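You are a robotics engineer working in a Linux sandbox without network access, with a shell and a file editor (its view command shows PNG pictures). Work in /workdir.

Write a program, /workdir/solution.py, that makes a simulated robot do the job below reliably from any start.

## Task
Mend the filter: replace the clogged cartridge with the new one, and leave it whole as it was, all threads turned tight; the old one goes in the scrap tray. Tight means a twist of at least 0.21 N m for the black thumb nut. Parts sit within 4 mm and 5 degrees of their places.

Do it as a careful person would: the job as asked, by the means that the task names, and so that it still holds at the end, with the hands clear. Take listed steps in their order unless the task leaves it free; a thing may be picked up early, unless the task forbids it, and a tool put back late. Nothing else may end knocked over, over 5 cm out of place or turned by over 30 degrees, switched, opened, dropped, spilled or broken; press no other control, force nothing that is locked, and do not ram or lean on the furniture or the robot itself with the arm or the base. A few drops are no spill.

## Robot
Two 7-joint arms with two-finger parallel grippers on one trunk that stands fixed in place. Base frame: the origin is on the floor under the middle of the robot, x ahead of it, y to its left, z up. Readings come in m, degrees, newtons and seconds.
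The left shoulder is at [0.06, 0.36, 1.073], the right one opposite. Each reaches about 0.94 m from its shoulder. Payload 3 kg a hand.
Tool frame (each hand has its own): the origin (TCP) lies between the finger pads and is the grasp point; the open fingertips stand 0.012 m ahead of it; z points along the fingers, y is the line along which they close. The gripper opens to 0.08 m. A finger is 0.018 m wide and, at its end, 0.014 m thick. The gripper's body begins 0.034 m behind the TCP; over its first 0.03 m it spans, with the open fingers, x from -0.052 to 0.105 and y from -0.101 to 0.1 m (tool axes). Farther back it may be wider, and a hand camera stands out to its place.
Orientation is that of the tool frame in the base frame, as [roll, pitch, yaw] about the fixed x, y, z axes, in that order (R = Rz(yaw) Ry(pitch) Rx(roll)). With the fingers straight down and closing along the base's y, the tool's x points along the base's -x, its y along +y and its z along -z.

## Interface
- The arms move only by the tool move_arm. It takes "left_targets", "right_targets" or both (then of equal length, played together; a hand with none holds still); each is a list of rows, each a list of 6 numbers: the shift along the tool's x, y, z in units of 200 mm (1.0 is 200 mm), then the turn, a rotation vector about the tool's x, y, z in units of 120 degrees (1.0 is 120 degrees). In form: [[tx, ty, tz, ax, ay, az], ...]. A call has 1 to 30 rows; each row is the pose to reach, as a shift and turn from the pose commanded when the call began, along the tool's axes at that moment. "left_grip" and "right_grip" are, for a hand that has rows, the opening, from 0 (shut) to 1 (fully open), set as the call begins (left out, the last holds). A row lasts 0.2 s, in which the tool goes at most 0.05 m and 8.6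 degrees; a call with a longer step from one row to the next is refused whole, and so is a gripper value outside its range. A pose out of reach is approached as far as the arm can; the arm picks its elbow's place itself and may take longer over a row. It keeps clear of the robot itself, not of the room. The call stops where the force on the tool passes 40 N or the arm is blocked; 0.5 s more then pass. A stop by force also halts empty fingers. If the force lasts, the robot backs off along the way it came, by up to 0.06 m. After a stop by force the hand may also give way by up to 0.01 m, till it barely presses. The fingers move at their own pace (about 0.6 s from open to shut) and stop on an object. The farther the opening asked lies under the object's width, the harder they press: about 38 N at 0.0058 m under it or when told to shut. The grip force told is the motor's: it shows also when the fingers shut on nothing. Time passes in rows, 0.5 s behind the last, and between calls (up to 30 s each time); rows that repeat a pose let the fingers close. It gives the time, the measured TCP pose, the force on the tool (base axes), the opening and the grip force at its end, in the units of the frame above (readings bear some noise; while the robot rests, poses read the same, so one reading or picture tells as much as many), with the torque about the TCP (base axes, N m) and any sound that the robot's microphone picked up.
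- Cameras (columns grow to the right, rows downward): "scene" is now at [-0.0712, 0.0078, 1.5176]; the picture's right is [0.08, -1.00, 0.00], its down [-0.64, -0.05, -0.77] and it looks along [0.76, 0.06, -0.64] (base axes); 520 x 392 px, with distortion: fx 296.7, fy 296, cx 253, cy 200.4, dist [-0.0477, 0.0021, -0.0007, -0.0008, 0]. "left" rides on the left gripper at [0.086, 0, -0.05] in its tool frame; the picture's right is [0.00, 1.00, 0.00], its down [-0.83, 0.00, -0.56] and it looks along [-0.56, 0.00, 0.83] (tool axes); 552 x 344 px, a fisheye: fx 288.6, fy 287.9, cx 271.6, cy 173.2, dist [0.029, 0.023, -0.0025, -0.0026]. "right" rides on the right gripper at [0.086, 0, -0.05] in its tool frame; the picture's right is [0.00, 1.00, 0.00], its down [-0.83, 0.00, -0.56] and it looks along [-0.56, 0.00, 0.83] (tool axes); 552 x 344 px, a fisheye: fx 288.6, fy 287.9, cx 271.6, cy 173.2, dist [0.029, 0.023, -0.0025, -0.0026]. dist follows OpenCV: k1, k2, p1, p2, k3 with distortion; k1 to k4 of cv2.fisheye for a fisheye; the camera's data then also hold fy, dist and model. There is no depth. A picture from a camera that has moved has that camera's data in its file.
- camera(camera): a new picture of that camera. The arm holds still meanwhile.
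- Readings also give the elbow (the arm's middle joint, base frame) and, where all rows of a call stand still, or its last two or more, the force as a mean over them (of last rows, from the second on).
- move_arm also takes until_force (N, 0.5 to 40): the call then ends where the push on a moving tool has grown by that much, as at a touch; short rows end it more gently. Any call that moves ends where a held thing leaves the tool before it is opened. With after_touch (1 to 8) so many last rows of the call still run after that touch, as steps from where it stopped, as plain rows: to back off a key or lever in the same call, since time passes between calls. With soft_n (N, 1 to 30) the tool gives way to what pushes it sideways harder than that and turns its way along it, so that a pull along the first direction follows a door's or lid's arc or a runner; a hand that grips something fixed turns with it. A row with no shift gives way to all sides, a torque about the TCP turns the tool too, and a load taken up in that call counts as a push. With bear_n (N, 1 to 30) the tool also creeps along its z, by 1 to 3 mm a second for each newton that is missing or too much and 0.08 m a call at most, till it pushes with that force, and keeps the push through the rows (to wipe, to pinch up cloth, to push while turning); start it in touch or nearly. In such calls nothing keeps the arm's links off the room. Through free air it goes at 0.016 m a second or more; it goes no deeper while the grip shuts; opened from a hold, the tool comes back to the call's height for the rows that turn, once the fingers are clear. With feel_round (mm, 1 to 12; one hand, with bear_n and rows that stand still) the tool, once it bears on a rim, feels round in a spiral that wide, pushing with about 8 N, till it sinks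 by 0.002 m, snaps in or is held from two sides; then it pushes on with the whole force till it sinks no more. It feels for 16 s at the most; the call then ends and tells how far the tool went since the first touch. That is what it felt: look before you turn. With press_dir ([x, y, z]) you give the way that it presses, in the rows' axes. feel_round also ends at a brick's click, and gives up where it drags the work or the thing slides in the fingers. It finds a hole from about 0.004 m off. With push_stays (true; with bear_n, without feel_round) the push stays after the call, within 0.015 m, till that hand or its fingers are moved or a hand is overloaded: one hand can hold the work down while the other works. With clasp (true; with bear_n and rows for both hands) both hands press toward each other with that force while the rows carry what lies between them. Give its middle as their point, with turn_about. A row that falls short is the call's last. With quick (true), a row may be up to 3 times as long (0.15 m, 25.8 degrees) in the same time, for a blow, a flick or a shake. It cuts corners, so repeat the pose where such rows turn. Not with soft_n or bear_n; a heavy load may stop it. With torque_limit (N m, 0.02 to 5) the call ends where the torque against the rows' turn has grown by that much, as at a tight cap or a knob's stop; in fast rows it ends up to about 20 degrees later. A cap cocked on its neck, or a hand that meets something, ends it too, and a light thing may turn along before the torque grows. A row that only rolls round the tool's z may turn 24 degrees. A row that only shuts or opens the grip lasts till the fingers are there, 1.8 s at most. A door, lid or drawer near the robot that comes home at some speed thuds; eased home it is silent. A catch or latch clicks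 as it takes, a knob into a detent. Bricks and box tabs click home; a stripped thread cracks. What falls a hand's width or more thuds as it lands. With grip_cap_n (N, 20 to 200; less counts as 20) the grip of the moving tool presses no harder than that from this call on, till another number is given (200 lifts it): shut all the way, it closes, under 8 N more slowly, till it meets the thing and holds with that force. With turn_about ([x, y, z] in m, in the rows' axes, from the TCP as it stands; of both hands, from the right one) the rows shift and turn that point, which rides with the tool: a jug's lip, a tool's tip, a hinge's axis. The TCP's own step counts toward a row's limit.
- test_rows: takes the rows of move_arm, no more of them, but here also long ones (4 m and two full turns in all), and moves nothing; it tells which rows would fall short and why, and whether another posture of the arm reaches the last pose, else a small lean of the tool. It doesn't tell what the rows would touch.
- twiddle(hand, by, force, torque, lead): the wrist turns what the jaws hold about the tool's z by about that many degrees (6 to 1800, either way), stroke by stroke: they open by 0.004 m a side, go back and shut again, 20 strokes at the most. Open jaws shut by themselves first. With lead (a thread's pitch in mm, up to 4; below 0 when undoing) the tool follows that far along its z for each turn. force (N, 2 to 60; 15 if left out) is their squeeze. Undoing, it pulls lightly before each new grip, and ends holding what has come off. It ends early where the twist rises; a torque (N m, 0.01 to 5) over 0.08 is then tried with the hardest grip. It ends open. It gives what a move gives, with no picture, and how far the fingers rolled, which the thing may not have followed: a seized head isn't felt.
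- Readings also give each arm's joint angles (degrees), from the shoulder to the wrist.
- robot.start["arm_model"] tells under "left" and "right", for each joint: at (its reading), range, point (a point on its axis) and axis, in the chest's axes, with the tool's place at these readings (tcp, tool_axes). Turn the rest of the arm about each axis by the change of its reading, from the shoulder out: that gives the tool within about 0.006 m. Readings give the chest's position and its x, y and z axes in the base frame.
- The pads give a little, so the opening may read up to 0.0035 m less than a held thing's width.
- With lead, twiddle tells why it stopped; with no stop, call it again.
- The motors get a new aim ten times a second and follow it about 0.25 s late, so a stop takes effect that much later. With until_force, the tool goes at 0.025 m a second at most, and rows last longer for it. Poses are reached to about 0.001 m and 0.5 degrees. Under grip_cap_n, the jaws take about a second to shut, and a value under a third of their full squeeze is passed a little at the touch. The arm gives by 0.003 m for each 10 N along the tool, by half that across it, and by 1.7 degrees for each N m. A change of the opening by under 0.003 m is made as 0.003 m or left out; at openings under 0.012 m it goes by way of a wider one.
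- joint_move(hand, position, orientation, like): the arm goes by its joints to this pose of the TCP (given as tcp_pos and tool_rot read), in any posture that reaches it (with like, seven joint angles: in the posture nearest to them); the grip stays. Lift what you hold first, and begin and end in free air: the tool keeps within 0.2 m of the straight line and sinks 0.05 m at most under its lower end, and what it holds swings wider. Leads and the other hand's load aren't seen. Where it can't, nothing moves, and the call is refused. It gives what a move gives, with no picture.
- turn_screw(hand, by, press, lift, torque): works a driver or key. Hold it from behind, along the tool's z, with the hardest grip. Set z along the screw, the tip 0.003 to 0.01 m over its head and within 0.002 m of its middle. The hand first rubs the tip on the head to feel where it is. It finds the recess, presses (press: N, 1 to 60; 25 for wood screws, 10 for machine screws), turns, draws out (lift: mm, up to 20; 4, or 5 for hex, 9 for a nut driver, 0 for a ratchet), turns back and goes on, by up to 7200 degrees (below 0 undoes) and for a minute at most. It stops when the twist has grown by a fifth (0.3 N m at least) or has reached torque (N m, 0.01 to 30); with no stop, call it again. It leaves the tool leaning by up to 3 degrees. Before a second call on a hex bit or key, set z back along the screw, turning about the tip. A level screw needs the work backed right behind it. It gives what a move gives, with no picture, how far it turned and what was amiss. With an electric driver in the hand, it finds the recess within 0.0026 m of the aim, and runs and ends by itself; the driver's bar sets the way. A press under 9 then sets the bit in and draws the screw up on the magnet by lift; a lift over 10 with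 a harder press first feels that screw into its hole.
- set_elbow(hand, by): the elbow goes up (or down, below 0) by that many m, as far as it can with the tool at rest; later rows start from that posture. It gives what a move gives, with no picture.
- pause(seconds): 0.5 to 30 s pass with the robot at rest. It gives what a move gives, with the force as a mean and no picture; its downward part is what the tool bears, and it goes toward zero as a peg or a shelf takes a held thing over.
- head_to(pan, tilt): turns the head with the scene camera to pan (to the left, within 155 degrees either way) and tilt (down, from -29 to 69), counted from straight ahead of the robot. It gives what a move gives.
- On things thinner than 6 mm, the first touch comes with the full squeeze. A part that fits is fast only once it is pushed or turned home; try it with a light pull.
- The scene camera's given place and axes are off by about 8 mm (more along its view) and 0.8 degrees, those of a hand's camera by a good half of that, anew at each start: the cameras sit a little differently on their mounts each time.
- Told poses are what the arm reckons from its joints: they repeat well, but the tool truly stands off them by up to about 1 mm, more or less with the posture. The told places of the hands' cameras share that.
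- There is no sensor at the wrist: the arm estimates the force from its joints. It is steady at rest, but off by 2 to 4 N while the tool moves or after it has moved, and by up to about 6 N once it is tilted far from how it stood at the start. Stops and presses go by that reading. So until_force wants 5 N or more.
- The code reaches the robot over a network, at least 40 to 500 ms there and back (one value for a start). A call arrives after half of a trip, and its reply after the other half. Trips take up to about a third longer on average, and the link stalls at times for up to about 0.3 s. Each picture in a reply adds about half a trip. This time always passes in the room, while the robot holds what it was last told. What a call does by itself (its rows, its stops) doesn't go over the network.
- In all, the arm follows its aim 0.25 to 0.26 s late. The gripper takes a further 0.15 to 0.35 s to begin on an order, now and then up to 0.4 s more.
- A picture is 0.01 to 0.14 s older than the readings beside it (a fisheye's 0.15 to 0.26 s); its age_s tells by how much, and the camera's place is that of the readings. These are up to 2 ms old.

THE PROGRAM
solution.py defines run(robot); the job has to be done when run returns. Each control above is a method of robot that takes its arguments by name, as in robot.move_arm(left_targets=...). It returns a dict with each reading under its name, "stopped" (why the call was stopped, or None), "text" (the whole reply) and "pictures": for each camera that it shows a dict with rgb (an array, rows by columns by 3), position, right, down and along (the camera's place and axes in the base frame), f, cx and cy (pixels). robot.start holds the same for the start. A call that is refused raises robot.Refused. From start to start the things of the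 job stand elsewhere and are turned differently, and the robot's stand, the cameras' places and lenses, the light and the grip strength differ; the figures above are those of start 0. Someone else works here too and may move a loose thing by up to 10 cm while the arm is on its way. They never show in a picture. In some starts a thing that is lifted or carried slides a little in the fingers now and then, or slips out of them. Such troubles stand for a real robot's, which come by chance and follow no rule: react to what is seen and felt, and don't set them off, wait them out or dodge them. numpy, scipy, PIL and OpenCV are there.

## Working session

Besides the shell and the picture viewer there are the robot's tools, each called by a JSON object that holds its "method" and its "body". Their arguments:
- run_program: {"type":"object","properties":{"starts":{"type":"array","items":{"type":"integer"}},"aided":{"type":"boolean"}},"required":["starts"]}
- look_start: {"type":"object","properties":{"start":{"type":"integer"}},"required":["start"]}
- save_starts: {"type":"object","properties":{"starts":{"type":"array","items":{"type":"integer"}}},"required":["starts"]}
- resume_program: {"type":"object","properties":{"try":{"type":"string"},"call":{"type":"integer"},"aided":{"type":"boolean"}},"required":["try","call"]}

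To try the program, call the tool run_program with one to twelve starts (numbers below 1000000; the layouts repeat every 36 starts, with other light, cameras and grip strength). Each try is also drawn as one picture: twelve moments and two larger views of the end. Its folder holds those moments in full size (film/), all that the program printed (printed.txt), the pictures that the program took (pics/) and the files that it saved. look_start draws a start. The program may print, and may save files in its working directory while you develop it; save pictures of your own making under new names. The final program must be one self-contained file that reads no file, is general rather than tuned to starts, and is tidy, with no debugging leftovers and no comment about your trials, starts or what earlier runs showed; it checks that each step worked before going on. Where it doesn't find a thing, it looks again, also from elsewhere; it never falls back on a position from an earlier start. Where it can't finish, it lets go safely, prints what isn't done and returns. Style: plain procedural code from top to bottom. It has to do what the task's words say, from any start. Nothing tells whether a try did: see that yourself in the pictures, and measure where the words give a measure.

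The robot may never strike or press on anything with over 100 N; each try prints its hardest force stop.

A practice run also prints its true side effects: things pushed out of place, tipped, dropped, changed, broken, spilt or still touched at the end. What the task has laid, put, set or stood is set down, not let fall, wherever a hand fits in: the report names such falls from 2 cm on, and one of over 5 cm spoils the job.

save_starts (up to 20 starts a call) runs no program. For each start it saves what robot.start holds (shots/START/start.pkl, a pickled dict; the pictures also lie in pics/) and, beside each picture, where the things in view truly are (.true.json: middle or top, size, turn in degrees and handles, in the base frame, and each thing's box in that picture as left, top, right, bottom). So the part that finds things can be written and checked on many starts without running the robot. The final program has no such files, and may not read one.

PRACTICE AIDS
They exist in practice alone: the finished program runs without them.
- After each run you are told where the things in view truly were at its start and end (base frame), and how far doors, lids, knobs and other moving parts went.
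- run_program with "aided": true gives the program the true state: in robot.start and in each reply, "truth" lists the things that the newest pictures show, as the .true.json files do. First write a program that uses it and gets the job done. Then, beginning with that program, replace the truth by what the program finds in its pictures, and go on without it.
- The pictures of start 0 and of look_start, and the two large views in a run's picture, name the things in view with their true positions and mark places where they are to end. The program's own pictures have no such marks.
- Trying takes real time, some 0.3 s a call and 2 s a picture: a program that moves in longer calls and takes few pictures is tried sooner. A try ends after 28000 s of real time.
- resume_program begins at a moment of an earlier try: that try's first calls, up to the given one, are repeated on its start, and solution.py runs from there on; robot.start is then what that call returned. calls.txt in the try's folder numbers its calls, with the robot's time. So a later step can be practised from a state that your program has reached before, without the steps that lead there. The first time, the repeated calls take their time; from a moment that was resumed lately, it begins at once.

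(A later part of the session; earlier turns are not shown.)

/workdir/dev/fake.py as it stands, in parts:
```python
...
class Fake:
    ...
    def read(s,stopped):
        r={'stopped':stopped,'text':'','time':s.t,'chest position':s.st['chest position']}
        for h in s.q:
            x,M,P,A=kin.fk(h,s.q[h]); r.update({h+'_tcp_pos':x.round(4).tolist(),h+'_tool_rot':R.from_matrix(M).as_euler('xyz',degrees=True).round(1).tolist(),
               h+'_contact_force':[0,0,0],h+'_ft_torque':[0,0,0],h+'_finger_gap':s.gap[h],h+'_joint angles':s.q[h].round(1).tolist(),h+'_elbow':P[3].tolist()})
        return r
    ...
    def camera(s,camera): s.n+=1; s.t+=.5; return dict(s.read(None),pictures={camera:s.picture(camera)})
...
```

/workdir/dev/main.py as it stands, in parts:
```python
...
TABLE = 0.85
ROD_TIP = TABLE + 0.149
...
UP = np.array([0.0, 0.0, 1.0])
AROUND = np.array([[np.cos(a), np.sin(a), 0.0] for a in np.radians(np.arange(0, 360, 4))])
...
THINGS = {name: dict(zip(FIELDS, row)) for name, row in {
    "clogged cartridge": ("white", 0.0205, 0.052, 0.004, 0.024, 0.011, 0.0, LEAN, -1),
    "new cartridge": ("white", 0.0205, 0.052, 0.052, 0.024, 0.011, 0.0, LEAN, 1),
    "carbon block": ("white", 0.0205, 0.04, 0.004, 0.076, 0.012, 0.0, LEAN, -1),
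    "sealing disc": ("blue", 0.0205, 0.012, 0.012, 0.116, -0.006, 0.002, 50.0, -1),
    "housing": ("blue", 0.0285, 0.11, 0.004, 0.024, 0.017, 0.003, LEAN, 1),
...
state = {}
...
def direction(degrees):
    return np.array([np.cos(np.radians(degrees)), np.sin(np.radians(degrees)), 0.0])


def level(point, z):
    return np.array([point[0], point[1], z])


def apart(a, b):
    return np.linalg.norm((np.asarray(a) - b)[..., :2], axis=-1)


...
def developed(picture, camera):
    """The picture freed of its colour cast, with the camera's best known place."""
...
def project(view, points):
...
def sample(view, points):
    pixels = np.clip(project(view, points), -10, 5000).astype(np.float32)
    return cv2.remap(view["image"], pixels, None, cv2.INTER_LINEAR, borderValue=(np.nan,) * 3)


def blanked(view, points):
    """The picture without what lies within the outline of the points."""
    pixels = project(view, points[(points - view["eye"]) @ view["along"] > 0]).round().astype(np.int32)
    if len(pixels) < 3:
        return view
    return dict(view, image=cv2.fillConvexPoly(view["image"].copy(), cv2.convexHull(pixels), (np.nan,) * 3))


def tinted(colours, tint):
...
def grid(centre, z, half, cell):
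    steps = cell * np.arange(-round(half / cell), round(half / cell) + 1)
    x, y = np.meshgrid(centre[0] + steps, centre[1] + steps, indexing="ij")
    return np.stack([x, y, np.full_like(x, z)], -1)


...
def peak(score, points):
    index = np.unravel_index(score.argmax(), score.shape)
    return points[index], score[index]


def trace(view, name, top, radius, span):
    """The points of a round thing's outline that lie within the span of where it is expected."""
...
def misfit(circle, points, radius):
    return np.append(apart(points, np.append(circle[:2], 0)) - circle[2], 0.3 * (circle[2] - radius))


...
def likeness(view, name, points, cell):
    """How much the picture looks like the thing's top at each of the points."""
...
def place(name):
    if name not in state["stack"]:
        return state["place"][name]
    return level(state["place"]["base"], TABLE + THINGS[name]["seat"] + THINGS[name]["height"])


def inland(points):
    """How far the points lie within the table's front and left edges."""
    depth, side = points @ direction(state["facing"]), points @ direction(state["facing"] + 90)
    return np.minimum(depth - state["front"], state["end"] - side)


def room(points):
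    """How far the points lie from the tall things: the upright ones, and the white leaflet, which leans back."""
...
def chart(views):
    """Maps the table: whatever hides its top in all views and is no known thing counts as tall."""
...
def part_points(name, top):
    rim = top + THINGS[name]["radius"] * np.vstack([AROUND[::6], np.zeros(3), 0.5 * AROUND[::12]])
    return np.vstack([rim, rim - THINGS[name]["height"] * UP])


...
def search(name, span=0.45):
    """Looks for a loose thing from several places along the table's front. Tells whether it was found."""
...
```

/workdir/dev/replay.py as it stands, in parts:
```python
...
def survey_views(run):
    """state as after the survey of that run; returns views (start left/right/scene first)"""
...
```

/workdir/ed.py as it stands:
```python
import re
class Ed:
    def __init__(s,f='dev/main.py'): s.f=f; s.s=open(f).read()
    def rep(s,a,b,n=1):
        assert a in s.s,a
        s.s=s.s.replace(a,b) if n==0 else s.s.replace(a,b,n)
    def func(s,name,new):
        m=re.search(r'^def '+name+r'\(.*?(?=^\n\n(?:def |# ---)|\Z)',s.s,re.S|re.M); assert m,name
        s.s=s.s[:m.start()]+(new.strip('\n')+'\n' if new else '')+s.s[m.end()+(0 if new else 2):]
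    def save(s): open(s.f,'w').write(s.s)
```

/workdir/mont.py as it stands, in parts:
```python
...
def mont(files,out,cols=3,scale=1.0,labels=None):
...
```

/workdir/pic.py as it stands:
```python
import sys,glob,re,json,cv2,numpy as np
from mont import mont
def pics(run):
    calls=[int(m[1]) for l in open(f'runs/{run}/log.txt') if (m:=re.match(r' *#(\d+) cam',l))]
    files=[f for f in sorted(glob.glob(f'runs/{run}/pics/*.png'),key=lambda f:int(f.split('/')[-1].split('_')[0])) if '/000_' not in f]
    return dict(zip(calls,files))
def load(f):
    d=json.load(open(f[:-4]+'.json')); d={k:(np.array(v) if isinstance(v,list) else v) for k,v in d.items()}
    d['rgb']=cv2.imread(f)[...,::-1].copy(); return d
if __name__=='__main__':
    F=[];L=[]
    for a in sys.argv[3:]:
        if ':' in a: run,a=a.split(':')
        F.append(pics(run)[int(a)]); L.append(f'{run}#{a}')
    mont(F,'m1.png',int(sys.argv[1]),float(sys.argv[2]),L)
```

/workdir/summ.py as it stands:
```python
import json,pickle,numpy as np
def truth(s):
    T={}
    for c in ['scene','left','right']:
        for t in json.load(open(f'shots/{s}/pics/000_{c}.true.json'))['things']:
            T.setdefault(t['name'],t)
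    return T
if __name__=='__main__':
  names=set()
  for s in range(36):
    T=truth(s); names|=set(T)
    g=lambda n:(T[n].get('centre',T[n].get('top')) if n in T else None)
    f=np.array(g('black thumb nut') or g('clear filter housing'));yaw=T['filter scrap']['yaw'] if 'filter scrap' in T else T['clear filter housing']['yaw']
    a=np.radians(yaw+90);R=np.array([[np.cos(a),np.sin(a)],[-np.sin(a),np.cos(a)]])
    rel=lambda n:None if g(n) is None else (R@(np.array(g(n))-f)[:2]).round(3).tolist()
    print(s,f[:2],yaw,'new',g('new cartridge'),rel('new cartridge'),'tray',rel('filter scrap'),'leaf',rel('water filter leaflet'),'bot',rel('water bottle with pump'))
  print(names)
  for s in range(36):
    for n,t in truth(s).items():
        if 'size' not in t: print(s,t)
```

View /workdir/m1.png

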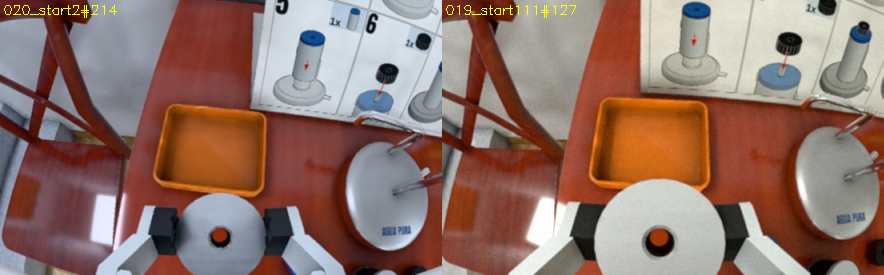

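```bash
cd /workdir; python3 - <<'E'
from ed import Ed
e=Ed()
e.rep('binary_opening, distance_transform_edt','binary_opening, distance_transform_edt, label')
e.func('fit','''
def outline(view, name, top, span):
    """The middle of a round thing's outline at the expected height and its size as a share of the true one."""
    pixel = np.linalg.norm(top - view["eye"]) / view["f"]
    radius = THINGS[name]["radius"] / pixel
    circle = np.append(top[:2] / pixel, radius)
    for width in (span, span / 2, 0.001):
        points = trace(view, name, level(circle * pixel, top[2]), circle[2] * pixel, width) / pixel
        if len(points) < 12:
            return top, 0
        for scale in (2.0, 0.5):
            circle = least_squares(misfit, circle, loss="cauchy", f_scale=scale, args=(points, radius)).x
    borne = np.sum(np.abs(misfit(circle, points, radius)) < 1) > len(AROUND) / 4
    return level(circle * pixel, top[2]), borne * circle[2] / radius


def fit(view, name, top, span=0.006):
    """The thing's place by its outline, or None if the outline doesn't bear it out."""
    blur = 1.5 * np.linalg.norm(top - view["eye"]) / view["f"] / THINGS[name]["radius"]
    top, size = outline(view, name, top, span)
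    return top if abs(size - 1) < blur + (0.06 if state["mount"][view["camera"]].any() else 0.18) else None


def along_sight(view, points, share):
    """The points moved along their lines of sight, to that share of their distance from the camera."""
    return view["eye"] + share * (points - view["eye"])
''')
e.func('spot','''
def spot(view, name, span):
    """Where the thing stands on the table within the span round its last place, or None."""
    near, thing, cell = state["place"][name], THINGS[name], 0.002
    points = grid(near, TABLE + thing["height"], span + 0.09, cell)
    behind = along_sight(view, points, 1 / (1 - thing["height"] / (view["eye"][2] - TABLE)))
    if name not in ("base", "tray"):
        view = blanked(view, part_points("housing", level(place("base"), ROD_TIP + 0.01)))
    score = likeness(view, name, points, cell) * (apart(points, near) < span)
    score *= (inland(points) > 0) & (inland(behind) > 0) & (room(points) > 0)
    if name == "tray":
        top, value = peak(score, points)
        if value < 0.5:
            return None
        patches = label(tinted(sample(view, points), "orange") & (apart(points, top) < 0.08))[0]
        blob = patches == np.bincount(patches[patches > 0]).argmax()
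        return level(np.array(cv2.minAreaRect(1000 * points[blob][:, :2].astype(np.float32))[0]) / 1000, top[2])
    for other in state["place"].keys() - {name, "tray"} - set(state["stack"]):
        score *= apart(points, place(other)) > THINGS[other]["radius"] + 0.01
    for _ in range(3):
        top, value = peak(score, points)
        seen = fit(view, name, top, 0.008) if value > 0.3 else None
        if seen is not None and score[apart(points, seen) < 0.003].any():
            return seen
        score *= apart(points, top) > thing["radius"]
    return None
''')
e.save()
E
cat > t.py <<'E'
import sys; sys.path.insert(0,'dev')
from replay import *
import collections
R=collections.defaultdict(list); tr=[]; M0=np.array([[0,1,0],[-.829,0,-.559],[-.559,0,.829]]).T
for d in sorted(glob.glob('runs/018*')+glob.glob('runs/019*')+['runs/020_start2']):
    run=d[5:]; lines=open(d+'/log.txt').read().split('\n')
    if '> discard' not in ' '.join(lines): continue
    V,F,T=survey_views(run); chart(V[1:]); P=pics(run); tray=place('tray').copy(); aim=False
    for l in lines:
        if m:=re.match(r' *#(\d+) cam (\w+)',l): c=int(m[1]); h=m[2]
        if m:=re.match(r' *> carry (.*) (\w+)$',l): name=m[1]
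        if m:=re.search(r'(mv|joint_move) ([LR]) .* t=\d+ \[(\S+) (\S+) (\S+)\] h(\S+) l(\S+)',l): x=np.array(m.groups()[2:5],float); ang=np.array([float(m[6]),float(m[7]),0])
        if '> aim_at_rod' in l or '> discard' in l: aim=True
        if aim and ' cam ' in l and 'scene' not in l:
            aim=False; v=developed(load(P[c]),h); t=THINGS[name]; top=x+t['sunk']*UP+t['short']*direction(ang[0])
            o,size=outline(v,name,top,.006); R[name].append(round(1000*(along_sight(v,o,1/size)-top)[2],1) if size else None)
        if '= spot tray' in l and c>40:
            s=spot(developed(load(P[c]),h),'tray',.15); tr.append(None if s is None else int(1000*apart(s,tray)))
for k,v in R.items(): print(k,*v)
print(*tr)
E
OMP_NUM_THREADS=1 python3 t.py
```

```text
clogged cartridge 1.2 2.6 2.0 1.5 2.6 2.8 1.5 2.3 0.9 2.8 3.6 1.4 3.0 3.1 2.0 2.8 1.8 3.3 2.3 2.4 2.9 1.8 2.2 -11.9
new cartridge 1.8 2.3 3.4 2.0 1.4 3.0 3.9 1.8 2.1 0.9 2.4 2.0 1.2 1.8 2.8 1.7 2.1 1.2 1.3 None 1.8 1.8
carbon block 1.9 1.3 1.2 2.1 1.3 2.3 1.1 2.5 1.8 2.2 1.9 2.6 1.5 1.9 2.0 2.0 2.3 2.2 0.8 2.1 1.1
sealing disc 2.4 1.8 1.4 2.8 1.1 2.5 1.9 3.0 2.7 2.6 0.5 1.5 1.8 2.5 2.0 3.0 2.1 2.1 0.9 2.0 3.4
housing 0.4 1.4 0.7 2.0 1.3 1.3 2.6 1.5 1.5 0.6 2.0 0.4 -0.7 0.6 1.8 1.6 1.5 0.6 1.8 0.5 2.6
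thumb nut 0.4 0.6 -0.1 0.7 -0.4 -0.2 -0.3 0.5 1.9 -1.6 -1.2 0.2 1.4 -0.4 -0.2 0.5 -1.1 0.0 6.4 -1.5 0.8
2 1 1 0 2 0 2 1 1 1 2 1 1 1 2 1 2 0 1 2 1 11 1 0 1 11 2 1 2 1 2 1 2 1 2 0 2 1 2 0 2 1 2 1 4 2 2 2 2
```

```bash
cd /workdir; python3 - <<'E'
from ed import Ed
e=Ed()
e.rep('0.0205','0.021',0); e.rep('"housing": ("blue", 0.0285','"housing": ("blue", 0.029')
e.rep('''# ---------------------------------------------------------------- the table and''','''def spot_lying(view, name):
    """How much the best match looks like the part on its side, where its top is and in which heading that points."""
    thing = THINGS[name]
    radius, length = thing["radius"], thing["height"]
    view = blanked(view, part_points("housing", level(place("base"), ROD_TIP + 0.01)))
    tops = grid(place(name), TABLE + radius, 0.24, 0.003)
    free = tinted(sample(view, tops + radius * UP), thing["tint"]) & (inland(tops) > 0) & (room(tops) > 0)
    for other in state["place"].keys() - {name, *state["stack"]}:
        free &= apart(tops, place(other)) > THINGS[other]["radius"]
    stations, arc = np.linspace(0, 0.004 - length, 5), radius * AROUND[[-12, -6, 0, 6, 12]]
    back = [[x, y, z] for x in stations for z, y, _ in arc]
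    sides = [[x, side * (radius + 0.007), 0] for x in stations for side in (-1, 1)]
    ends = [[x, y, way * z] for way in (-1, 1) for x in (0.006, -length - 0.002) for z, y, _ in arc]
    matches = [(0, None, None)]
    for heading in range(0, 360, 6) if free.any() else ():
        turn = Rotation.from_euler("z", heading, degrees=True)
        body, beside, beyond = (sample(view, tops[free][:, None] + turn.apply(part)) for part in (back, sides, ends))
        own = tinted(body, thing["tint"])
        score = own[:, :5].mean(1) * (1 if name == "housing" else own[:, -5:].mean(1))
        score *= tinted(beside, "wood").mean(1) * tinted(beyond, "wood").reshape(-1, 2, 10).max(1).mean(1)
        contrast = np.linalg.norm(body - np.median(beside, axis=1, keepdims=True), axis=2)
        score *= np.tanh(np.nan_to_num(contrast) / 25).mean(1)
        matches.append((score.max(), tops[free][score.argmax()], heading))
    return max(matches, key=lambda match: match[0])


# ---------------------------------------------------------------- the table and''')
e.save()
E
cat > dev/lying.py <<'E'
import sys; sys.path.insert(0,'dev')
from replay import *
import time
def after_slip(run):
    """state at the last slip of a run, and the pictures taken after it"""
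    V,F,T=survey_views(run); chart(V[1:])
    fs=[f for f in sorted(glob.glob(f'runs/{run}/pics/*.png'),key=lambda f:int(f.split('/')[-1].split('_')[0])) if '/000_' not in f]
    L=open(f'runs/{run}/log.txt').read().split('\n'); last=max(i for i,l in enumerate(L) if '> recover' in l); k=0; name='thumb nut'
    for l in L[:last]:
        if re.match(r' *#\d+ cam',l): k+=1
        if m:=re.match(r' *> carry (.*) (\w+)$',l): name=m[1]
        if m:=re.search(r'> set_down \[(\S+) (\S+) (\S+)\]',l):
            state['place'][name]=np.array(m.groups(),float)
            if name in state['stack']: state['stack'].remove(name)
        if '< thread_on True' in l: state['stack'].append(name)
        if m:=re.search(r' t=\d+ \[(\S+) (\S+) (\S+)\]',l): x=np.array(m.groups(),float)
    if name in state['stack']: state['stack'].remove(name)
    state['place'][name]=level(x,TABLE+THINGS[name]['height'])
    return name,[developed(load(f),f[:-4].split('_')[-1]) for f in fs[k:]]
def overlay(v,name,top,heading,half=60):
    t=THINGS[name]; im=v['image'].clip(0,255).astype(np.uint8)[...,::-1].copy(); im=cv2.resize(im,None,fx=2,fy=2)
    for k,a in enumerate((0.002,.002-t['height'])):
        pts=top+a*direction(heading)+t['radius']*(AROUND[:,:1]*UP+AROUND[:,1:2]*direction(heading+90))
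        cv2.polylines(im,[(2*project(v,pts)+.5).round().astype(np.int32)],True,(0,255,255*k),1)
    c=2*project(v,top-t['height']/2*direction(heading)); return cv2.getRectSubPix(im,(200,200),tuple(map(float,c)))
if __name__=='__main__':
    ims=[];Ls=[]
    for run in sys.argv[1:]:
        name,views=after_slip(run); s=''
        for v in views[:5]:
            t0=time.time(); sc,top,h=spot_lying(v,name); seated=level(place('base'),TABLE+THINGS[name]['seat']+THINGS[name]['height']); o=fit(v,name,seated); st=spot(v,name,.25)
            s+=f" | {sc:.2f}"+('' if top is None else f" {(top-(THINGS[name]['height']/2-.002)*direction(h))[:2]} {h}")+('' if o is None else ' ROD%d'%(1000*apart(o,seated)))+('' if st is None else f' STAND{st[:2]}')
            if sc>.2: ims.append(overlay(v,name,top,h)); Ls.append(f'{run[9:]} {sc:.2f}')
        print(run[9:],name[:5],s,'%.1fs'%(time.time()-t0))
    mont(ims,'m1.png',6,labels=Ls)
E
OMP_NUM_THREADS=1 python3 dev/lying.py 019_start140 020_start{9,7,20,27,24,16,33,4,11,14,0}
```

```text
140 new c  | 1.00 [ 0.721 -0.072] 60 | 0.31 [0.681 0.149] 192 | 0.42 [0.823 0.039] 276 | 0.40 [0.634 0.09 ] 330 | 0.71 [ 0.722 -0.074] 246 2.4s
9 carbo  | 0.80 [ 0.675 -0.045] 294 | 0.60 [ 0.675 -0.054] 294 | 0.71 [ 0.675 -0.044] 318 | 0.63 [0.676 0.178] 168 | 0.48 [0.88  0.292] 90 2.0s
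7 housi  | 0.61 [ 0.729 -0.188] 312 | 0.62 [ 0.733 -0.185] 306 | 0.59 [ 0.726 -0.194] 312 | 0.66 [ 0.726 -0.173] 312 | 0.57 [ 0.725 -0.192] 318 0.4s
20 housi  | 0.55 [ 0.826 -0.109] 276 | 0.57 [ 0.832 -0.103] 276 | 0.62 [ 0.838 -0.119] 282 | 0.55 [ 0.799 -0.107] 312 | 0.55 [ 0.835 -0.109] 276 0.6s
27 housi  | 0.50 [ 0.789 -0.117] 96 | 0.49 [ 0.767 -0.111] 72 | 0.41 [ 0.772 -0.126] 84 | 0.28 [0.798 0.105] 294 ROD13 | 0.41 [ 0.772 -0.15 ] 90 0.9s
24 carbo  | 0.60 [ 0.814 -0.069] 336 ROD1 | 0.60 [ 0.814 -0.071] 306 ROD1 | 0.70 [ 0.81 -0.06] 354 ROD0 | 0.40 [0.632 0.196] 96 | 0.54 [0.872 0.25 ] 96 2.1s
16 seali  | 1.00 [ 0.749 -0.27 ] 132 ROD1 | 1.00 [ 0.752 -0.294] 120 ROD2 | 0.45 [ 0.734 -0.252] 6 ROD2 STAND[ 0.787 -0.233] | 0.63 [ 0.804 -0.161] 186 ROD1 | 0.54 [ 0.744 -0.239] 42 ROD2 1.1s
33 housi  | 0.24 [ 0.812 -0.108] 72 | 0.48 [0.778 0.186] 312 | 0.04 [0.843 0.062] 132 | 0.17 [0.773 0.169] 324 | 0.12 [ 0.794 -0.103] 54 0.6s
4 housi  | 0.42 [ 0.791 -0.136] 48 STAND[ 0.785 -0.107] | 0.22 [0.787 0.045] 336 0.4s
11 seali  | 0.50 [0.726 0.201] 138 STAND[0.742 0.196] | 0.90 [0.704 0.224] 114 STAND[0.743 0.195] | 1.00 [0.706 0.22 ] 150 STAND[0.743 0.195] | 0.90 [0.704 0.224] 114 STAND[0.743 0.195] | 1.00 [0.706 0.22 ] 150 STAND[0.743 0.195] 0.4s
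14 seali  | 0.50 [0.724 0.127] 132 STAND[0.737 0.12 ] | 1.00 [0.713 0.142] 306 | 0.50 [0.719 0.119] 156 STAND[0.737 0.121] | 1.00 [0.708 0.147] 114 | 0.50 [0.719 0.119] 156 STAND[0.737 0.12 ] 0.6s
0 seali  | 0.17 [0.821 0.073] 348 | 0.12 [0.816 0.082] 150 | 0.62 [ 0.896 -0.246] 120 | 0.06 [0.818 0.077] 336 | 0.25 [ 0.849 -0.224] 150 0.5s
```

View /workdir/m1.png

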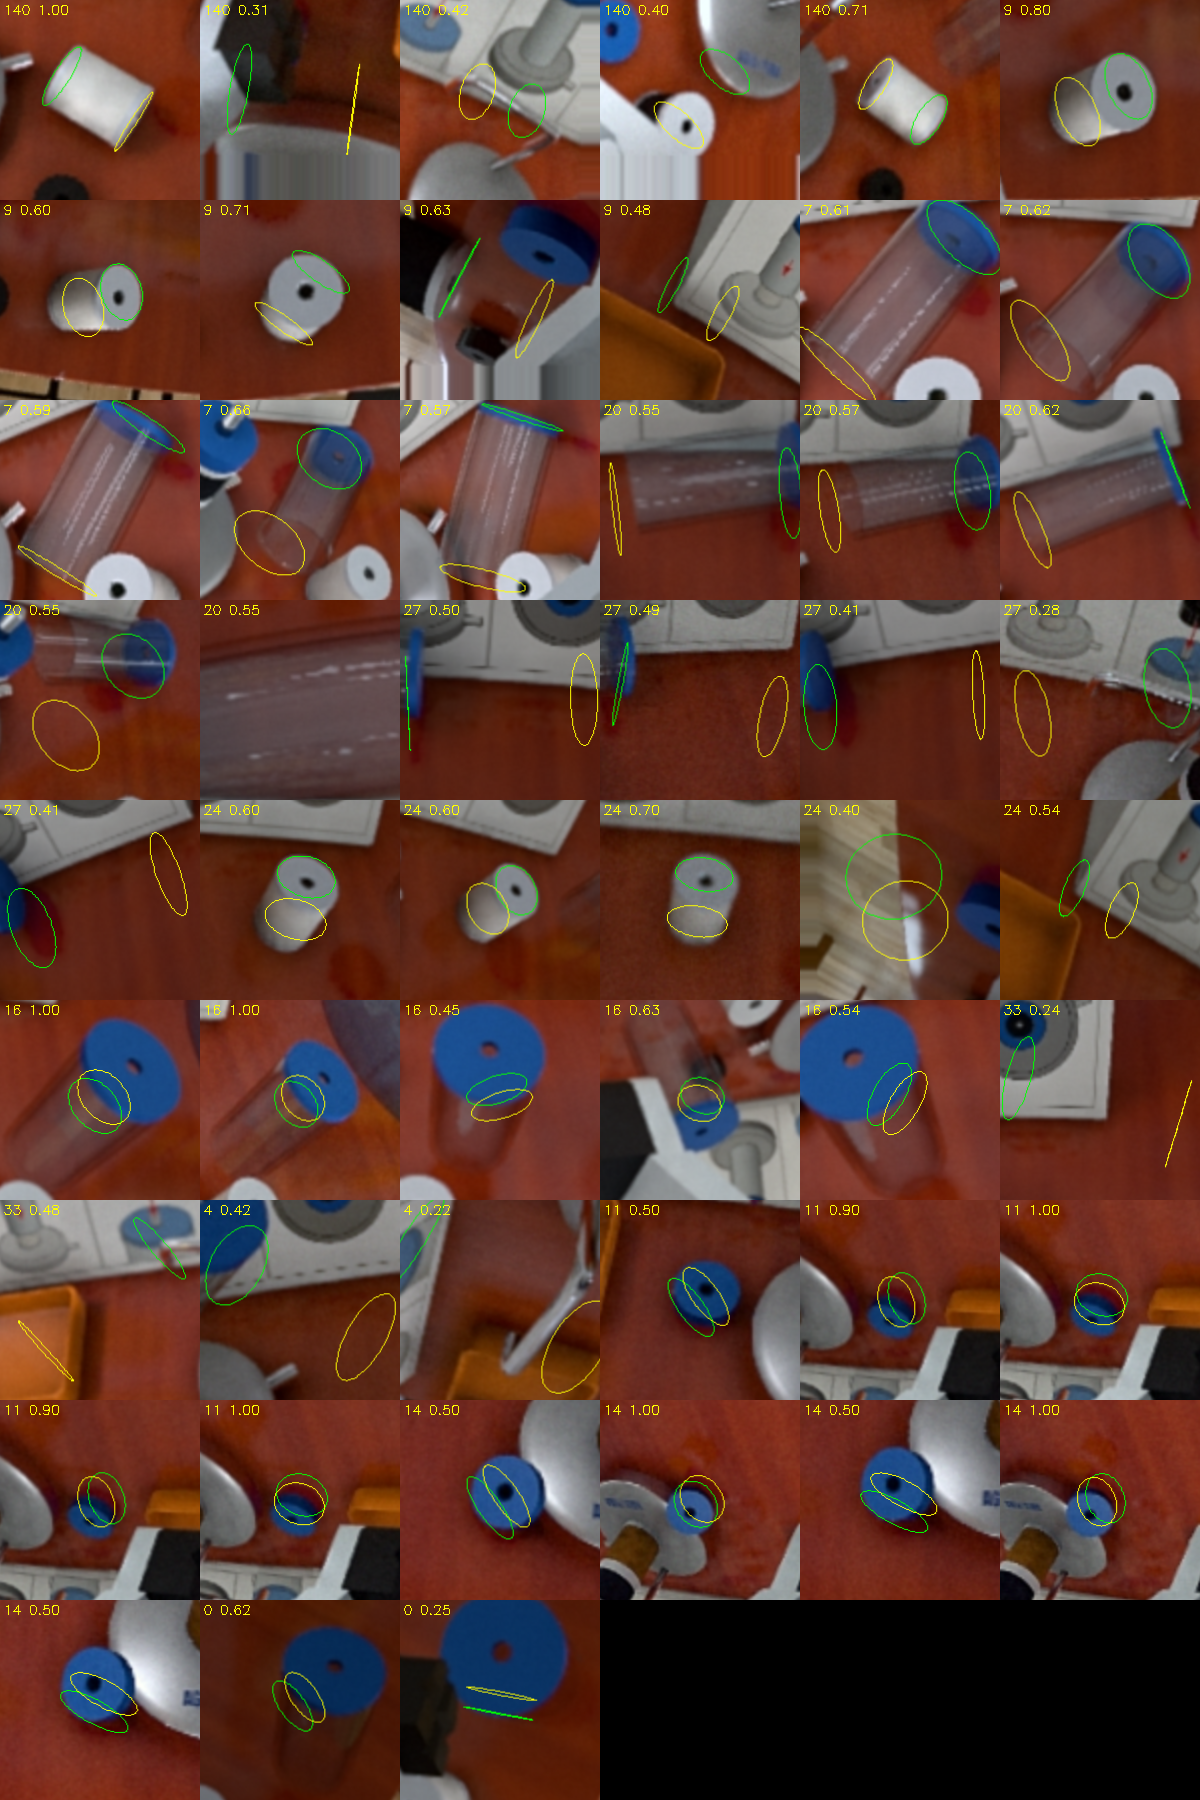

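```bash
cd /workdir && wc -l dev/main.py solution.py && sed -n 1,380p dev/main.py
```

```text
 1048 dev/main.py
 1011 solution.py
 2059 total
"""Mends the water filter: strips the rod, bins the clogged cartridge and builds the filter up with the new one.

Parts are carried with the fingers leaning forward, which puts the hand's camera straight over their bore.
Only the thumb nut is turned with the fingers straight down. A part's place is the middle of its top face.
"""
import cv2
import numpy as np
from scipy.ndimage import binary_dilation, binary_opening, distance_transform_edt, label
from scipy.optimize import least_squares
from scipy.spatial.transform import Rotation

TABLE = 0.85
ROD_TIP = TABLE + 0.149
THREAD_START = TABLE + 0.142
PITCH = 1.25
SNUG = 0.2
TIGHT = (0.33, 0.33, 0.28)
LEAN = 57.0
OUTWARD = 27.0
LEAFLET_SLOPE = 0.5
BOTTLE_FOOT = 0.129
CELL = 0.004
UP = np.array([0.0, 0.0, 1.0])
AROUND = np.array([[np.cos(a), np.sin(a), 0.0] for a in np.radians(np.arange(0, 360, 4))])
FLIP = np.diag([-1.0, 1.0, -1.0])
SIDE = {"left": -1, "right": 1}
OTHER = {"left": "right", "right": "left"}

# band: how far the top's colour reaches down the side; seat: the bottom's height over the table on the rod;
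# sunk and short: how far the grasp point lies under the top and before the axis; lean: the fingers' angle from
# the vertical; side: the side of the filter on which the part is laid by (1 is right).
FIELDS = ("tint", "radius", "height", "band", "seat", "sunk", "short", "lean", "side")
THINGS = {name: dict(zip(FIELDS, row)) for name, row in {
    "clogged cartridge": ("white", 0.021, 0.052, 0.004, 0.024, 0.011, 0.0, LEAN, -1),
    "new cartridge": ("white", 0.021, 0.052, 0.052, 0.024, 0.011, 0.0, LEAN, 1),
    "carbon block": ("white", 0.021, 0.04, 0.004, 0.076, 0.012, 0.0, LEAN, -1),
    "sealing disc": ("blue", 0.021, 0.012, 0.012, 0.116, -0.006, 0.002, 50.0, -1),
    "housing": ("blue", 0.029, 0.11, 0.004, 0.024, 0.017, 0.003, LEAN, 1),
    "thumb nut": ("black", 0.016, 0.018, 0.018, 0.134, 0.0, 0.002, 50.0, 1),
    "base": ("white", 0.0654, 0.0175, 0.0),
    "tray": ("orange", 0.068, 0.026, 0.026),
}.items()}

# The hand's shape in the right tool's frame. Boxes (x, y, z from and to): palm, box under the palm, camera, flange,
# and the joint behind the wrist, which stands out sideways while the hand leans.
BOXES = [np.mgrid[x0:x1:4j, y0:y1:10j, z0:z1:4j].reshape(3, -1).T for x0, x1, y0, y1, z0, z1 in (
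    (-0.032, 0.032, -0.102, 0.102, -0.105, -0.036), (-0.052, -0.032, -0.03, 0.03, -0.091, -0.046),
    (0.032, 0.111, -0.02, 0.02, -0.089, -0.055), (0.0, 0.06, -0.06, 0.06, -0.15, -0.12),
    (-0.12, 0.07, 0.03, 0.15, -0.27, -0.16))]
PAD = np.mgrid[-0.009:0.009:2j, 0:0.012:2j, -0.012:0.012:2j].reshape(3, -1).T
WRIST = np.vstack([0.052 * AROUND[::6] - z * UP for z in np.linspace(0.12, 0.29, 8)])
UPRIGHT_JOINTS = [-8, -23, -2, 136, -1, 66, -10]
LEANING_JOINTS = [-9, -29, -1, 154, -88, 22, -78]

state = {}


class Stuck(Exception):
    """The job cannot go on."""


class Slipped(Exception):
    """The carried part has left the fingers."""


def direction(degrees):
    return np.array([np.cos(np.radians(degrees)), np.sin(np.radians(degrees)), 0.0])


def level(point, z):
    return np.array([point[0], point[1], z])


def apart(a, b):
    return np.linalg.norm((np.asarray(a) - b)[..., :2], axis=-1)


# ---------------------------------------------------------------- pictures

def mounted(picture, mount):
    """The picture with its camera's place corrected by a shift and a turn in the camera's own axes."""
    axes = np.array([picture["right"], picture["down"], picture["along"]]).T
    return dict(picture, eye=picture["position"] + axes @ mount[:3],
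                axes=axes @ Rotation.from_rotvec(mount[3:]).as_matrix())


def developed(picture, camera):
    """The picture freed of its colour cast, with the camera's best known place."""
    rgb = picture["rgb"].astype(np.float32)
    high, low = rgb.max(2), rgb.min(2)
    greys = rgb[(low > 0.7 * high) & (low > 60) & (high < 250)]
    cast = np.median(greys / greys.mean(1, keepdims=True), axis=0) if len(greys) > 500 else np.ones(3)
    return dict(mounted(picture, state["mount"][camera]), image=(rgb / cast).astype(np.float32), camera=camera)


def project(view, points):
    x, y, z = np.moveaxis((points - view["eye"]) @ view["axes"], -1, 0)
    k = view["dist"]
    if view["model"] == "fisheye":
        r = np.hypot(x, y) + 1e-9
        t = np.arctan2(r, z)
        scale = t * (1 + k[0] * t**2 + k[1] * t**4 + k[2] * t**6 + k[3] * t**8) / r
        u, v = x * scale, y * scale
    else:
        x, y = x / np.maximum(z, 1e-3), y / np.maximum(z, 1e-3)
        r2 = np.minimum(x * x + y * y, 4)
        scale = 1 + k[0] * r2 + k[1] * r2**2 + k[4] * r2**3
        u = x * scale + 2 * k[2] * x * y + k[3] * (r2 + 2 * x * x)
        v = y * scale + 2 * k[3] * x * y + k[2] * (r2 + 2 * y * y)
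    return np.stack([view["cx"] + view["f"] * u, view["cy"] + view["fy"] * v], -1)


def sample(view, points):
    pixels = np.clip(project(view, points), -10, 5000).astype(np.float32)
    return cv2.remap(view["image"], pixels, None, cv2.INTER_LINEAR, borderValue=(np.nan,) * 3)


def blanked(view, points):
    """The picture without what lies within the outline of the points."""
    pixels = project(view, points[(points - view["eye"]) @ view["along"] > 0]).round().astype(np.int32)
    if len(pixels) < 3:
        return view
    return dict(view, image=cv2.fillConvexPoly(view["image"].copy(), cv2.convexHull(pixels), (np.nan,) * 3))


def tinted(colours, tint):
    r, g, b = np.moveaxis(colours, -1, 0)
    high, low = colours.max(-1), colours.min(-1)
    if tint == "blue":
        return (b > 1.6 * r) & (b > 1.3 * g) & (b > 45)
    if tint == "white":
        return (low > 0.72 * high) & (low > 55)
    if tint == "black":
        return (high < 75) & (high - low < 20)
    hue = (g - b) / np.maximum(r - b, 1)
    if tint == "orange":
        return (hue > 0.36) & (hue < 0.58) & (b < 0.45 * r) & (r > 60)
    return (hue > -0.03) & (hue < 0.48) & (g < 0.75 * r) & (r > 50)


def grid(centre, z, half, cell):
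    steps = cell * np.arange(-round(half / cell), round(half / cell) + 1)
    x, y = np.meshgrid(centre[0] + steps, centre[1] + steps, indexing="ij")
    return np.stack([x, y, np.full_like(x, z)], -1)


def ring(values, inner, outer, cell):
    """The mean of the values over a ring round each cell."""
    count = int(outer / cell) + 1
    distance = cell * np.hypot(*np.mgrid[-count:count + 1, -count:count + 1])
    kernel = ((distance >= inner) & (distance <= outer)).astype(np.float32)
    return cv2.filter2D(np.nan_to_num(values.astype(np.float32)), -1, kernel / kernel.sum())


def peak(score, points):
    index = np.unravel_index(score.argmax(), score.shape)
    return points[index], score[index]


def trace(view, name, top, radius, span):
    """The points of a round thing's outline that lie within the span of where it is expected."""
    thing = THINGS[name]
    rim = top + radius * AROUND
    rim[((view["eye"] - rim) * AROUND).sum(1) > 0, 2] -= thing["band"]
    step = 0.5 * np.linalg.norm(top - view["eye"]) / view["f"]
    offsets = step * np.arange(-int(span / step) - 8, int(span / step) + 9)
    colours = sample(view, rim[:, None] + offsets[:, None] * AROUND[:, None])
    own = tinted(colours, thing["tint"])
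    change = np.nan_to_num(np.linalg.norm(colours[:, 7:-3] - colours[:, 3:-7], axis=2))
    change *= own[:, :-10] * np.where(own[:, 10:], 0.4, 1.0)
    index = np.clip(change.argmax(1), 1, change.shape[1] - 2)
    before, at, after = (change[np.arange(len(rim)), index + k] for k in (-1, 0, 1))
    good = (np.minimum(before, after) > 0.6 * at) & (np.maximum(before, after) <= at) & (at > 8)
    shift = offsets[index + 5] + 0.5 * step * (before - after) / np.minimum(before - 2 * at + after, -1e-6)
    return (rim + shift[:, None] * AROUND)[good]


def misfit(circle, points, radius):
    return np.append(apart(points, np.append(circle[:2], 0)) - circle[2], 0.3 * (circle[2] - radius))


def outline(view, name, top, span):
    """The middle of a round thing's outline at the expected height and its size as a share of the true one."""
    pixel = np.linalg.norm(top - view["eye"]) / view["f"]
    radius = THINGS[name]["radius"] / pixel
    circle = np.append(top[:2] / pixel, radius)
    for width in (span, span / 2, 0.001):
        points = trace(view, name, level(circle * pixel, top[2]), circle[2] * pixel, width) / pixel
        if len(points) < 12:
            return top, 0
        for scale in (2.0, 0.5):
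            circle = least_squares(misfit, circle, loss="cauchy", f_scale=scale, args=(points, radius)).x
    borne = np.sum(np.abs(misfit(circle, points, radius)) < 1) > len(AROUND) / 4
    return level(circle * pixel, top[2]), borne * circle[2] / radius


def fit(view, name, top, span=0.006):
    """The thing's place by its outline, or None if the outline doesn't bear it out."""
    blur = 1.5 * np.linalg.norm(top - view["eye"]) / view["f"] / THINGS[name]["radius"]
    top, size = outline(view, name, top, span)
    return top if abs(size - 1) < blur + (0.06 if state["mount"][view["camera"]].any() else 0.18) else None


def along_sight(view, points, share):
    """The points moved along their lines of sight, to that share of their distance from the camera."""
    return view["eye"] + share * (points - view["eye"])


def likeness(view, name, points, cell):
    """How much the picture looks like the thing's top at each of the points."""
    radius = THINGS[name]["radius"]
    colours = sample(view, points)
    own, wood = tinted(colours, THINGS[name]["tint"]), tinted(colours, "wood")
    if name == "tray":
        return ring(own, 0.02, 0.048, cell) * (1 - ring(own, 0.07, 0.09, cell))
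    if name == "base":
        return ring(own | tinted(colours, "blue"), 0.04, 0.06, cell) * ring(wood, 0.072, 0.09, cell)
    inside = ring(own, 0.008, radius - 0.002, cell)
    if name == "housing":
        return inside * (1 - ring(own, radius + 0.003, radius + 0.01, cell))
    score = inside * ring(wood | tinted(colours, "orange"), radius + 0.003, radius + 0.011, cell)
    if THINGS[name]["tint"] == "white":
        bore = ring(colours[..., 1], 0, 0.003, cell) / (ring(colours[..., 1], 0.008, 0.016, cell) + 1)
        score *= np.clip(3 * (1 - bore), 0, 1)
    return score


def spot(view, name, span):
    """Where the thing stands on the table within the span round its last place, or None."""
    near, thing, cell = state["place"][name], THINGS[name], 0.002
    points = grid(near, TABLE + thing["height"], span + 0.09, cell)
    behind = along_sight(view, points, 1 / (1 - thing["height"] / (view["eye"][2] - TABLE)))
    if name not in ("base", "tray"):
        view = blanked(view, part_points("housing", level(place("base"), ROD_TIP + 0.01)))
    score = likeness(view, name, points, cell) * (apart(points, near) < span)
    score *= (inland(points) > 0) & (inland(behind) > 0) & (room(points) > 0)
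    if name == "tray":
        top, value = peak(score, points)
        if value < 0.5:
            return None
        patches = label(tinted(sample(view, points), "orange") & (apart(points, top) < 0.08))[0]
        blob = patches == np.bincount(patches[patches > 0]).argmax()
        return level(np.array(cv2.minAreaRect(1000 * points[blob][:, :2].astype(np.float32))[0]) / 1000, top[2])
    for other in state["place"].keys() - {name, "tray"} - set(state["stack"]):
        score *= apart(points, place(other)) > THINGS[other]["radius"] + 0.01
    for _ in range(3):
        top, value = peak(score, points)
        seen = fit(view, name, top, 0.008) if value > 0.3 else None
        if seen is not None and score[apart(points, seen) < 0.003].any():
            return seen
        score *= apart(points, top) > thing["radius"]
    return None


def spot_lying(view, name):
    """How much the best match looks like the part on its side, where its top is and in which heading that points."""
    thing = THINGS[name]
    radius, length = thing["radius"], thing["height"]
    view = blanked(view, part_points("housing", level(place("base"), ROD_TIP + 0.01)))
    tops = grid(place(name), TABLE + radius, 0.24, 0.003)
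    free = tinted(sample(view, tops + radius * UP), thing["tint"]) & (inland(tops) > 0) & (room(tops) > 0)
    for other in state["place"].keys() - {name, *state["stack"]}:
        free &= apart(tops, place(other)) > THINGS[other]["radius"]
    stations, arc = np.linspace(0, 0.004 - length, 5), radius * AROUND[[-12, -6, 0, 6, 12]]
    back = [[x, y, z] for x in stations for z, y, _ in arc]
    sides = [[x, side * (radius + 0.007), 0] for x in stations for side in (-1, 1)]
    ends = [[x, y, way * z] for way in (-1, 1) for x in (0.006, -length - 0.002) for z, y, _ in arc]
    matches = [(0, None, None)]
    for heading in range(0, 360, 6) if free.any() else ():
        turn = Rotation.from_euler("z", heading, degrees=True)
        body, beside, beyond = (sample(view, tops[free][:, None] + turn.apply(part)) for part in (back, sides, ends))
        own = tinted(body, thing["tint"])
        score = own[:, :5].mean(1) * (1 if name == "housing" else own[:, -5:].mean(1))
        score *= tinted(beside, "wood").mean(1) * tinted(beyond, "wood").reshape(-1, 2, 10).max(1).mean(1)
        contrast = np.linalg.norm(body - np.median(beside, axis=1, keepdims=True), axis=2)
        score *= np.tanh(np.nan_to_num(contrast) / 25).mean(1)
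        matches.append((score.max(), tops[free][score.argmax()], heading))
    return max(matches, key=lambda match: match[0])


# ---------------------------------------------------------------- the table and what stands on it

def place(name):
    if name not in state["stack"]:
        return state["place"][name]
    return level(state["place"]["base"], TABLE + THINGS[name]["seat"] + THINGS[name]["height"])


def inland(points):
    """How far the points lie within the table's front and left edges."""
    depth, side = points @ direction(state["facing"]), points @ direction(state["facing"] + 90)
    return np.minimum(depth - state["front"], state["end"] - side)


def room(points):
    """How far the points lie from the tall things: the upright ones, and the white leaflet, which leans back."""
    feet = points - LEAFLET_SLOPE * np.clip(points[..., 2:] - TABLE, 0, 0.2) * direction(state["facing"])
    gaps = []
    for where, distances in zip((points, feet), state["room"]):
        cells = np.round((where - state["corner"])[..., :2] / CELL).astype(int).clip(0, len(distances) - 1)
        gaps.append(distances[cells[..., 0], cells[..., 1]])
    return np.minimum(*gaps)


def edge(distances, bare):
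    """How sharply the bare table ends at its sharpest step outward, and the distance of that step."""
    bins = (distances / CELL).astype(int)
    profile = np.bincount(bins, bare) / np.maximum(np.bincount(bins), 1)
    steps = np.convolve(profile, np.repeat([-1, 1], 4), "valid")[bins.min():]
    return steps.max(), CELL * (bins.min() + steps.argmax() + 4)


def find_edges(points, bare):
    """Finds the way that the table faces, its front edge and its left end."""
    base, fronts = place("base"), []
    for facing in range(-70, 71):
        out, side = (base - points) @ direction(facing), (points - base) @ direction(facing + 90)
        strip = (out > 0.08) & (out < 0.3) & (np.abs(side) < 0.28)
        fronts.append((*edge(out[strip], bare[strip]), facing))
    _, distance, state["facing"] = max(fronts)
    ahead, along = direction(state["facing"]), direction(state["facing"] + 90)
    state["front"] = base @ ahead - distance
    depth, side = points @ ahead - state["front"], (points - base) @ along
    strip = (depth > 0.02) & (depth < 0.26) & (side > 0.1) & (side < 0.5)
    state["end"] = base @ along + edge(side[strip], bare[strip])[1]


def bottle_foot(points, colours, wooden):
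    """The points under the water bottle. The table shows through it, but paler, in a round patch."""
    red, blue = colours[..., 0], colours[..., 2]
    redness = np.nansum(wooden * (red - blue) / (red + blue + 10), 0) / np.maximum(np.isfinite(red).sum(0), 1)
    outside, inside = (ring(redness, low, low + 0.012, CELL) for low in (BOTTLE_FOOT, BOTTLE_FOOT - 0.012))
    middle, contrast = peak((outside - inside) * (inland(points) > BOTTLE_FOOT), points)
    return (apart(points, middle) < BOTTLE_FOOT + 0.012) & (contrast > 0.08)


def chart(views):
    """Maps the table: whatever hides its top in all views and is no known thing counts as tall."""
    points = grid(place("base"), TABLE, 0.6, CELL)
    colours = np.array([sample(view, points) for view in views])
    counts = np.maximum(np.isfinite(colours[..., 0]).sum(0), 1)
    wooden = np.array([ring(tinted(seen, "wood") | tinted(seen, "orange"), 0, 0.006, CELL) > 0.8 for seen in colours])
    share = wooden.sum(0) / counts
    find_edges(points, share**2)
    tall = (share < 0.15) & (inland(points) > 0.025)
    for name in state["place"]:
        tall &= apart(points, place(name)) > THINGS[name]["radius"] + 0.015
    bulk = binary_dilation(binary_opening(tall, np.ones((17, 17))), iterations=5)
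    tall = bulk & binary_opening(tall, np.ones((9, 9)))
    white = ring(tall * tinted(colours, "white").sum(0) / counts, 0, 0.07, CELL) > 0.4 * ring(tall, 0, 0.07, CELL)
    bottle = bottle_foot(points, colours, wooden)
    state["corner"] = points[0, 0]
    state["room"] = [CELL * (distance_transform_edt(~kind) - distance_transform_edt(kind))
                     for kind in (tall & ~white | bottle, tall & white & ~bottle)]


def post_gap(points, top, radius):
    """The least gap between the points and an upright round thing. Heights are better known, so they count double."""
    return np.maximum(apart(points, top) - radius, 2 * (points[:, 2] - top[2])).min()


def clearance(points, skip=()):
    """The least gap between the points and anything on the table but the skipped things."""
    base, facing = place("base"), state["facing"]
    posts = [(place(name), THINGS[name]["radius"]) for name in state["place"].keys() - skip - {"base"}]
    posts.append((level(base, TABLE + 0.024), THINGS["base"]["radius"]))
    posts += [(level(base + 0.056 * direction(facing) + side * direction(facing + 90), TABLE + 0.082), 0.012)
              for side in (0, 0.025, 0.05, 0.075)]
    if "rod" not in skip:
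        posts.append((level(base, ROD_TIP), 0.005))
    return min(room(points).min(), *(post_gap(points, top, radius) for top, radius in posts))


def attitude(angles):
    """The tool's axes for a heading, a lean and a roll."""
    return Rotation.from_euler("ZYX", angles + [180, 0, 0], degrees=True).as_matrix() @ FLIP


def upright(angles):
    return angles[1] < 25
```

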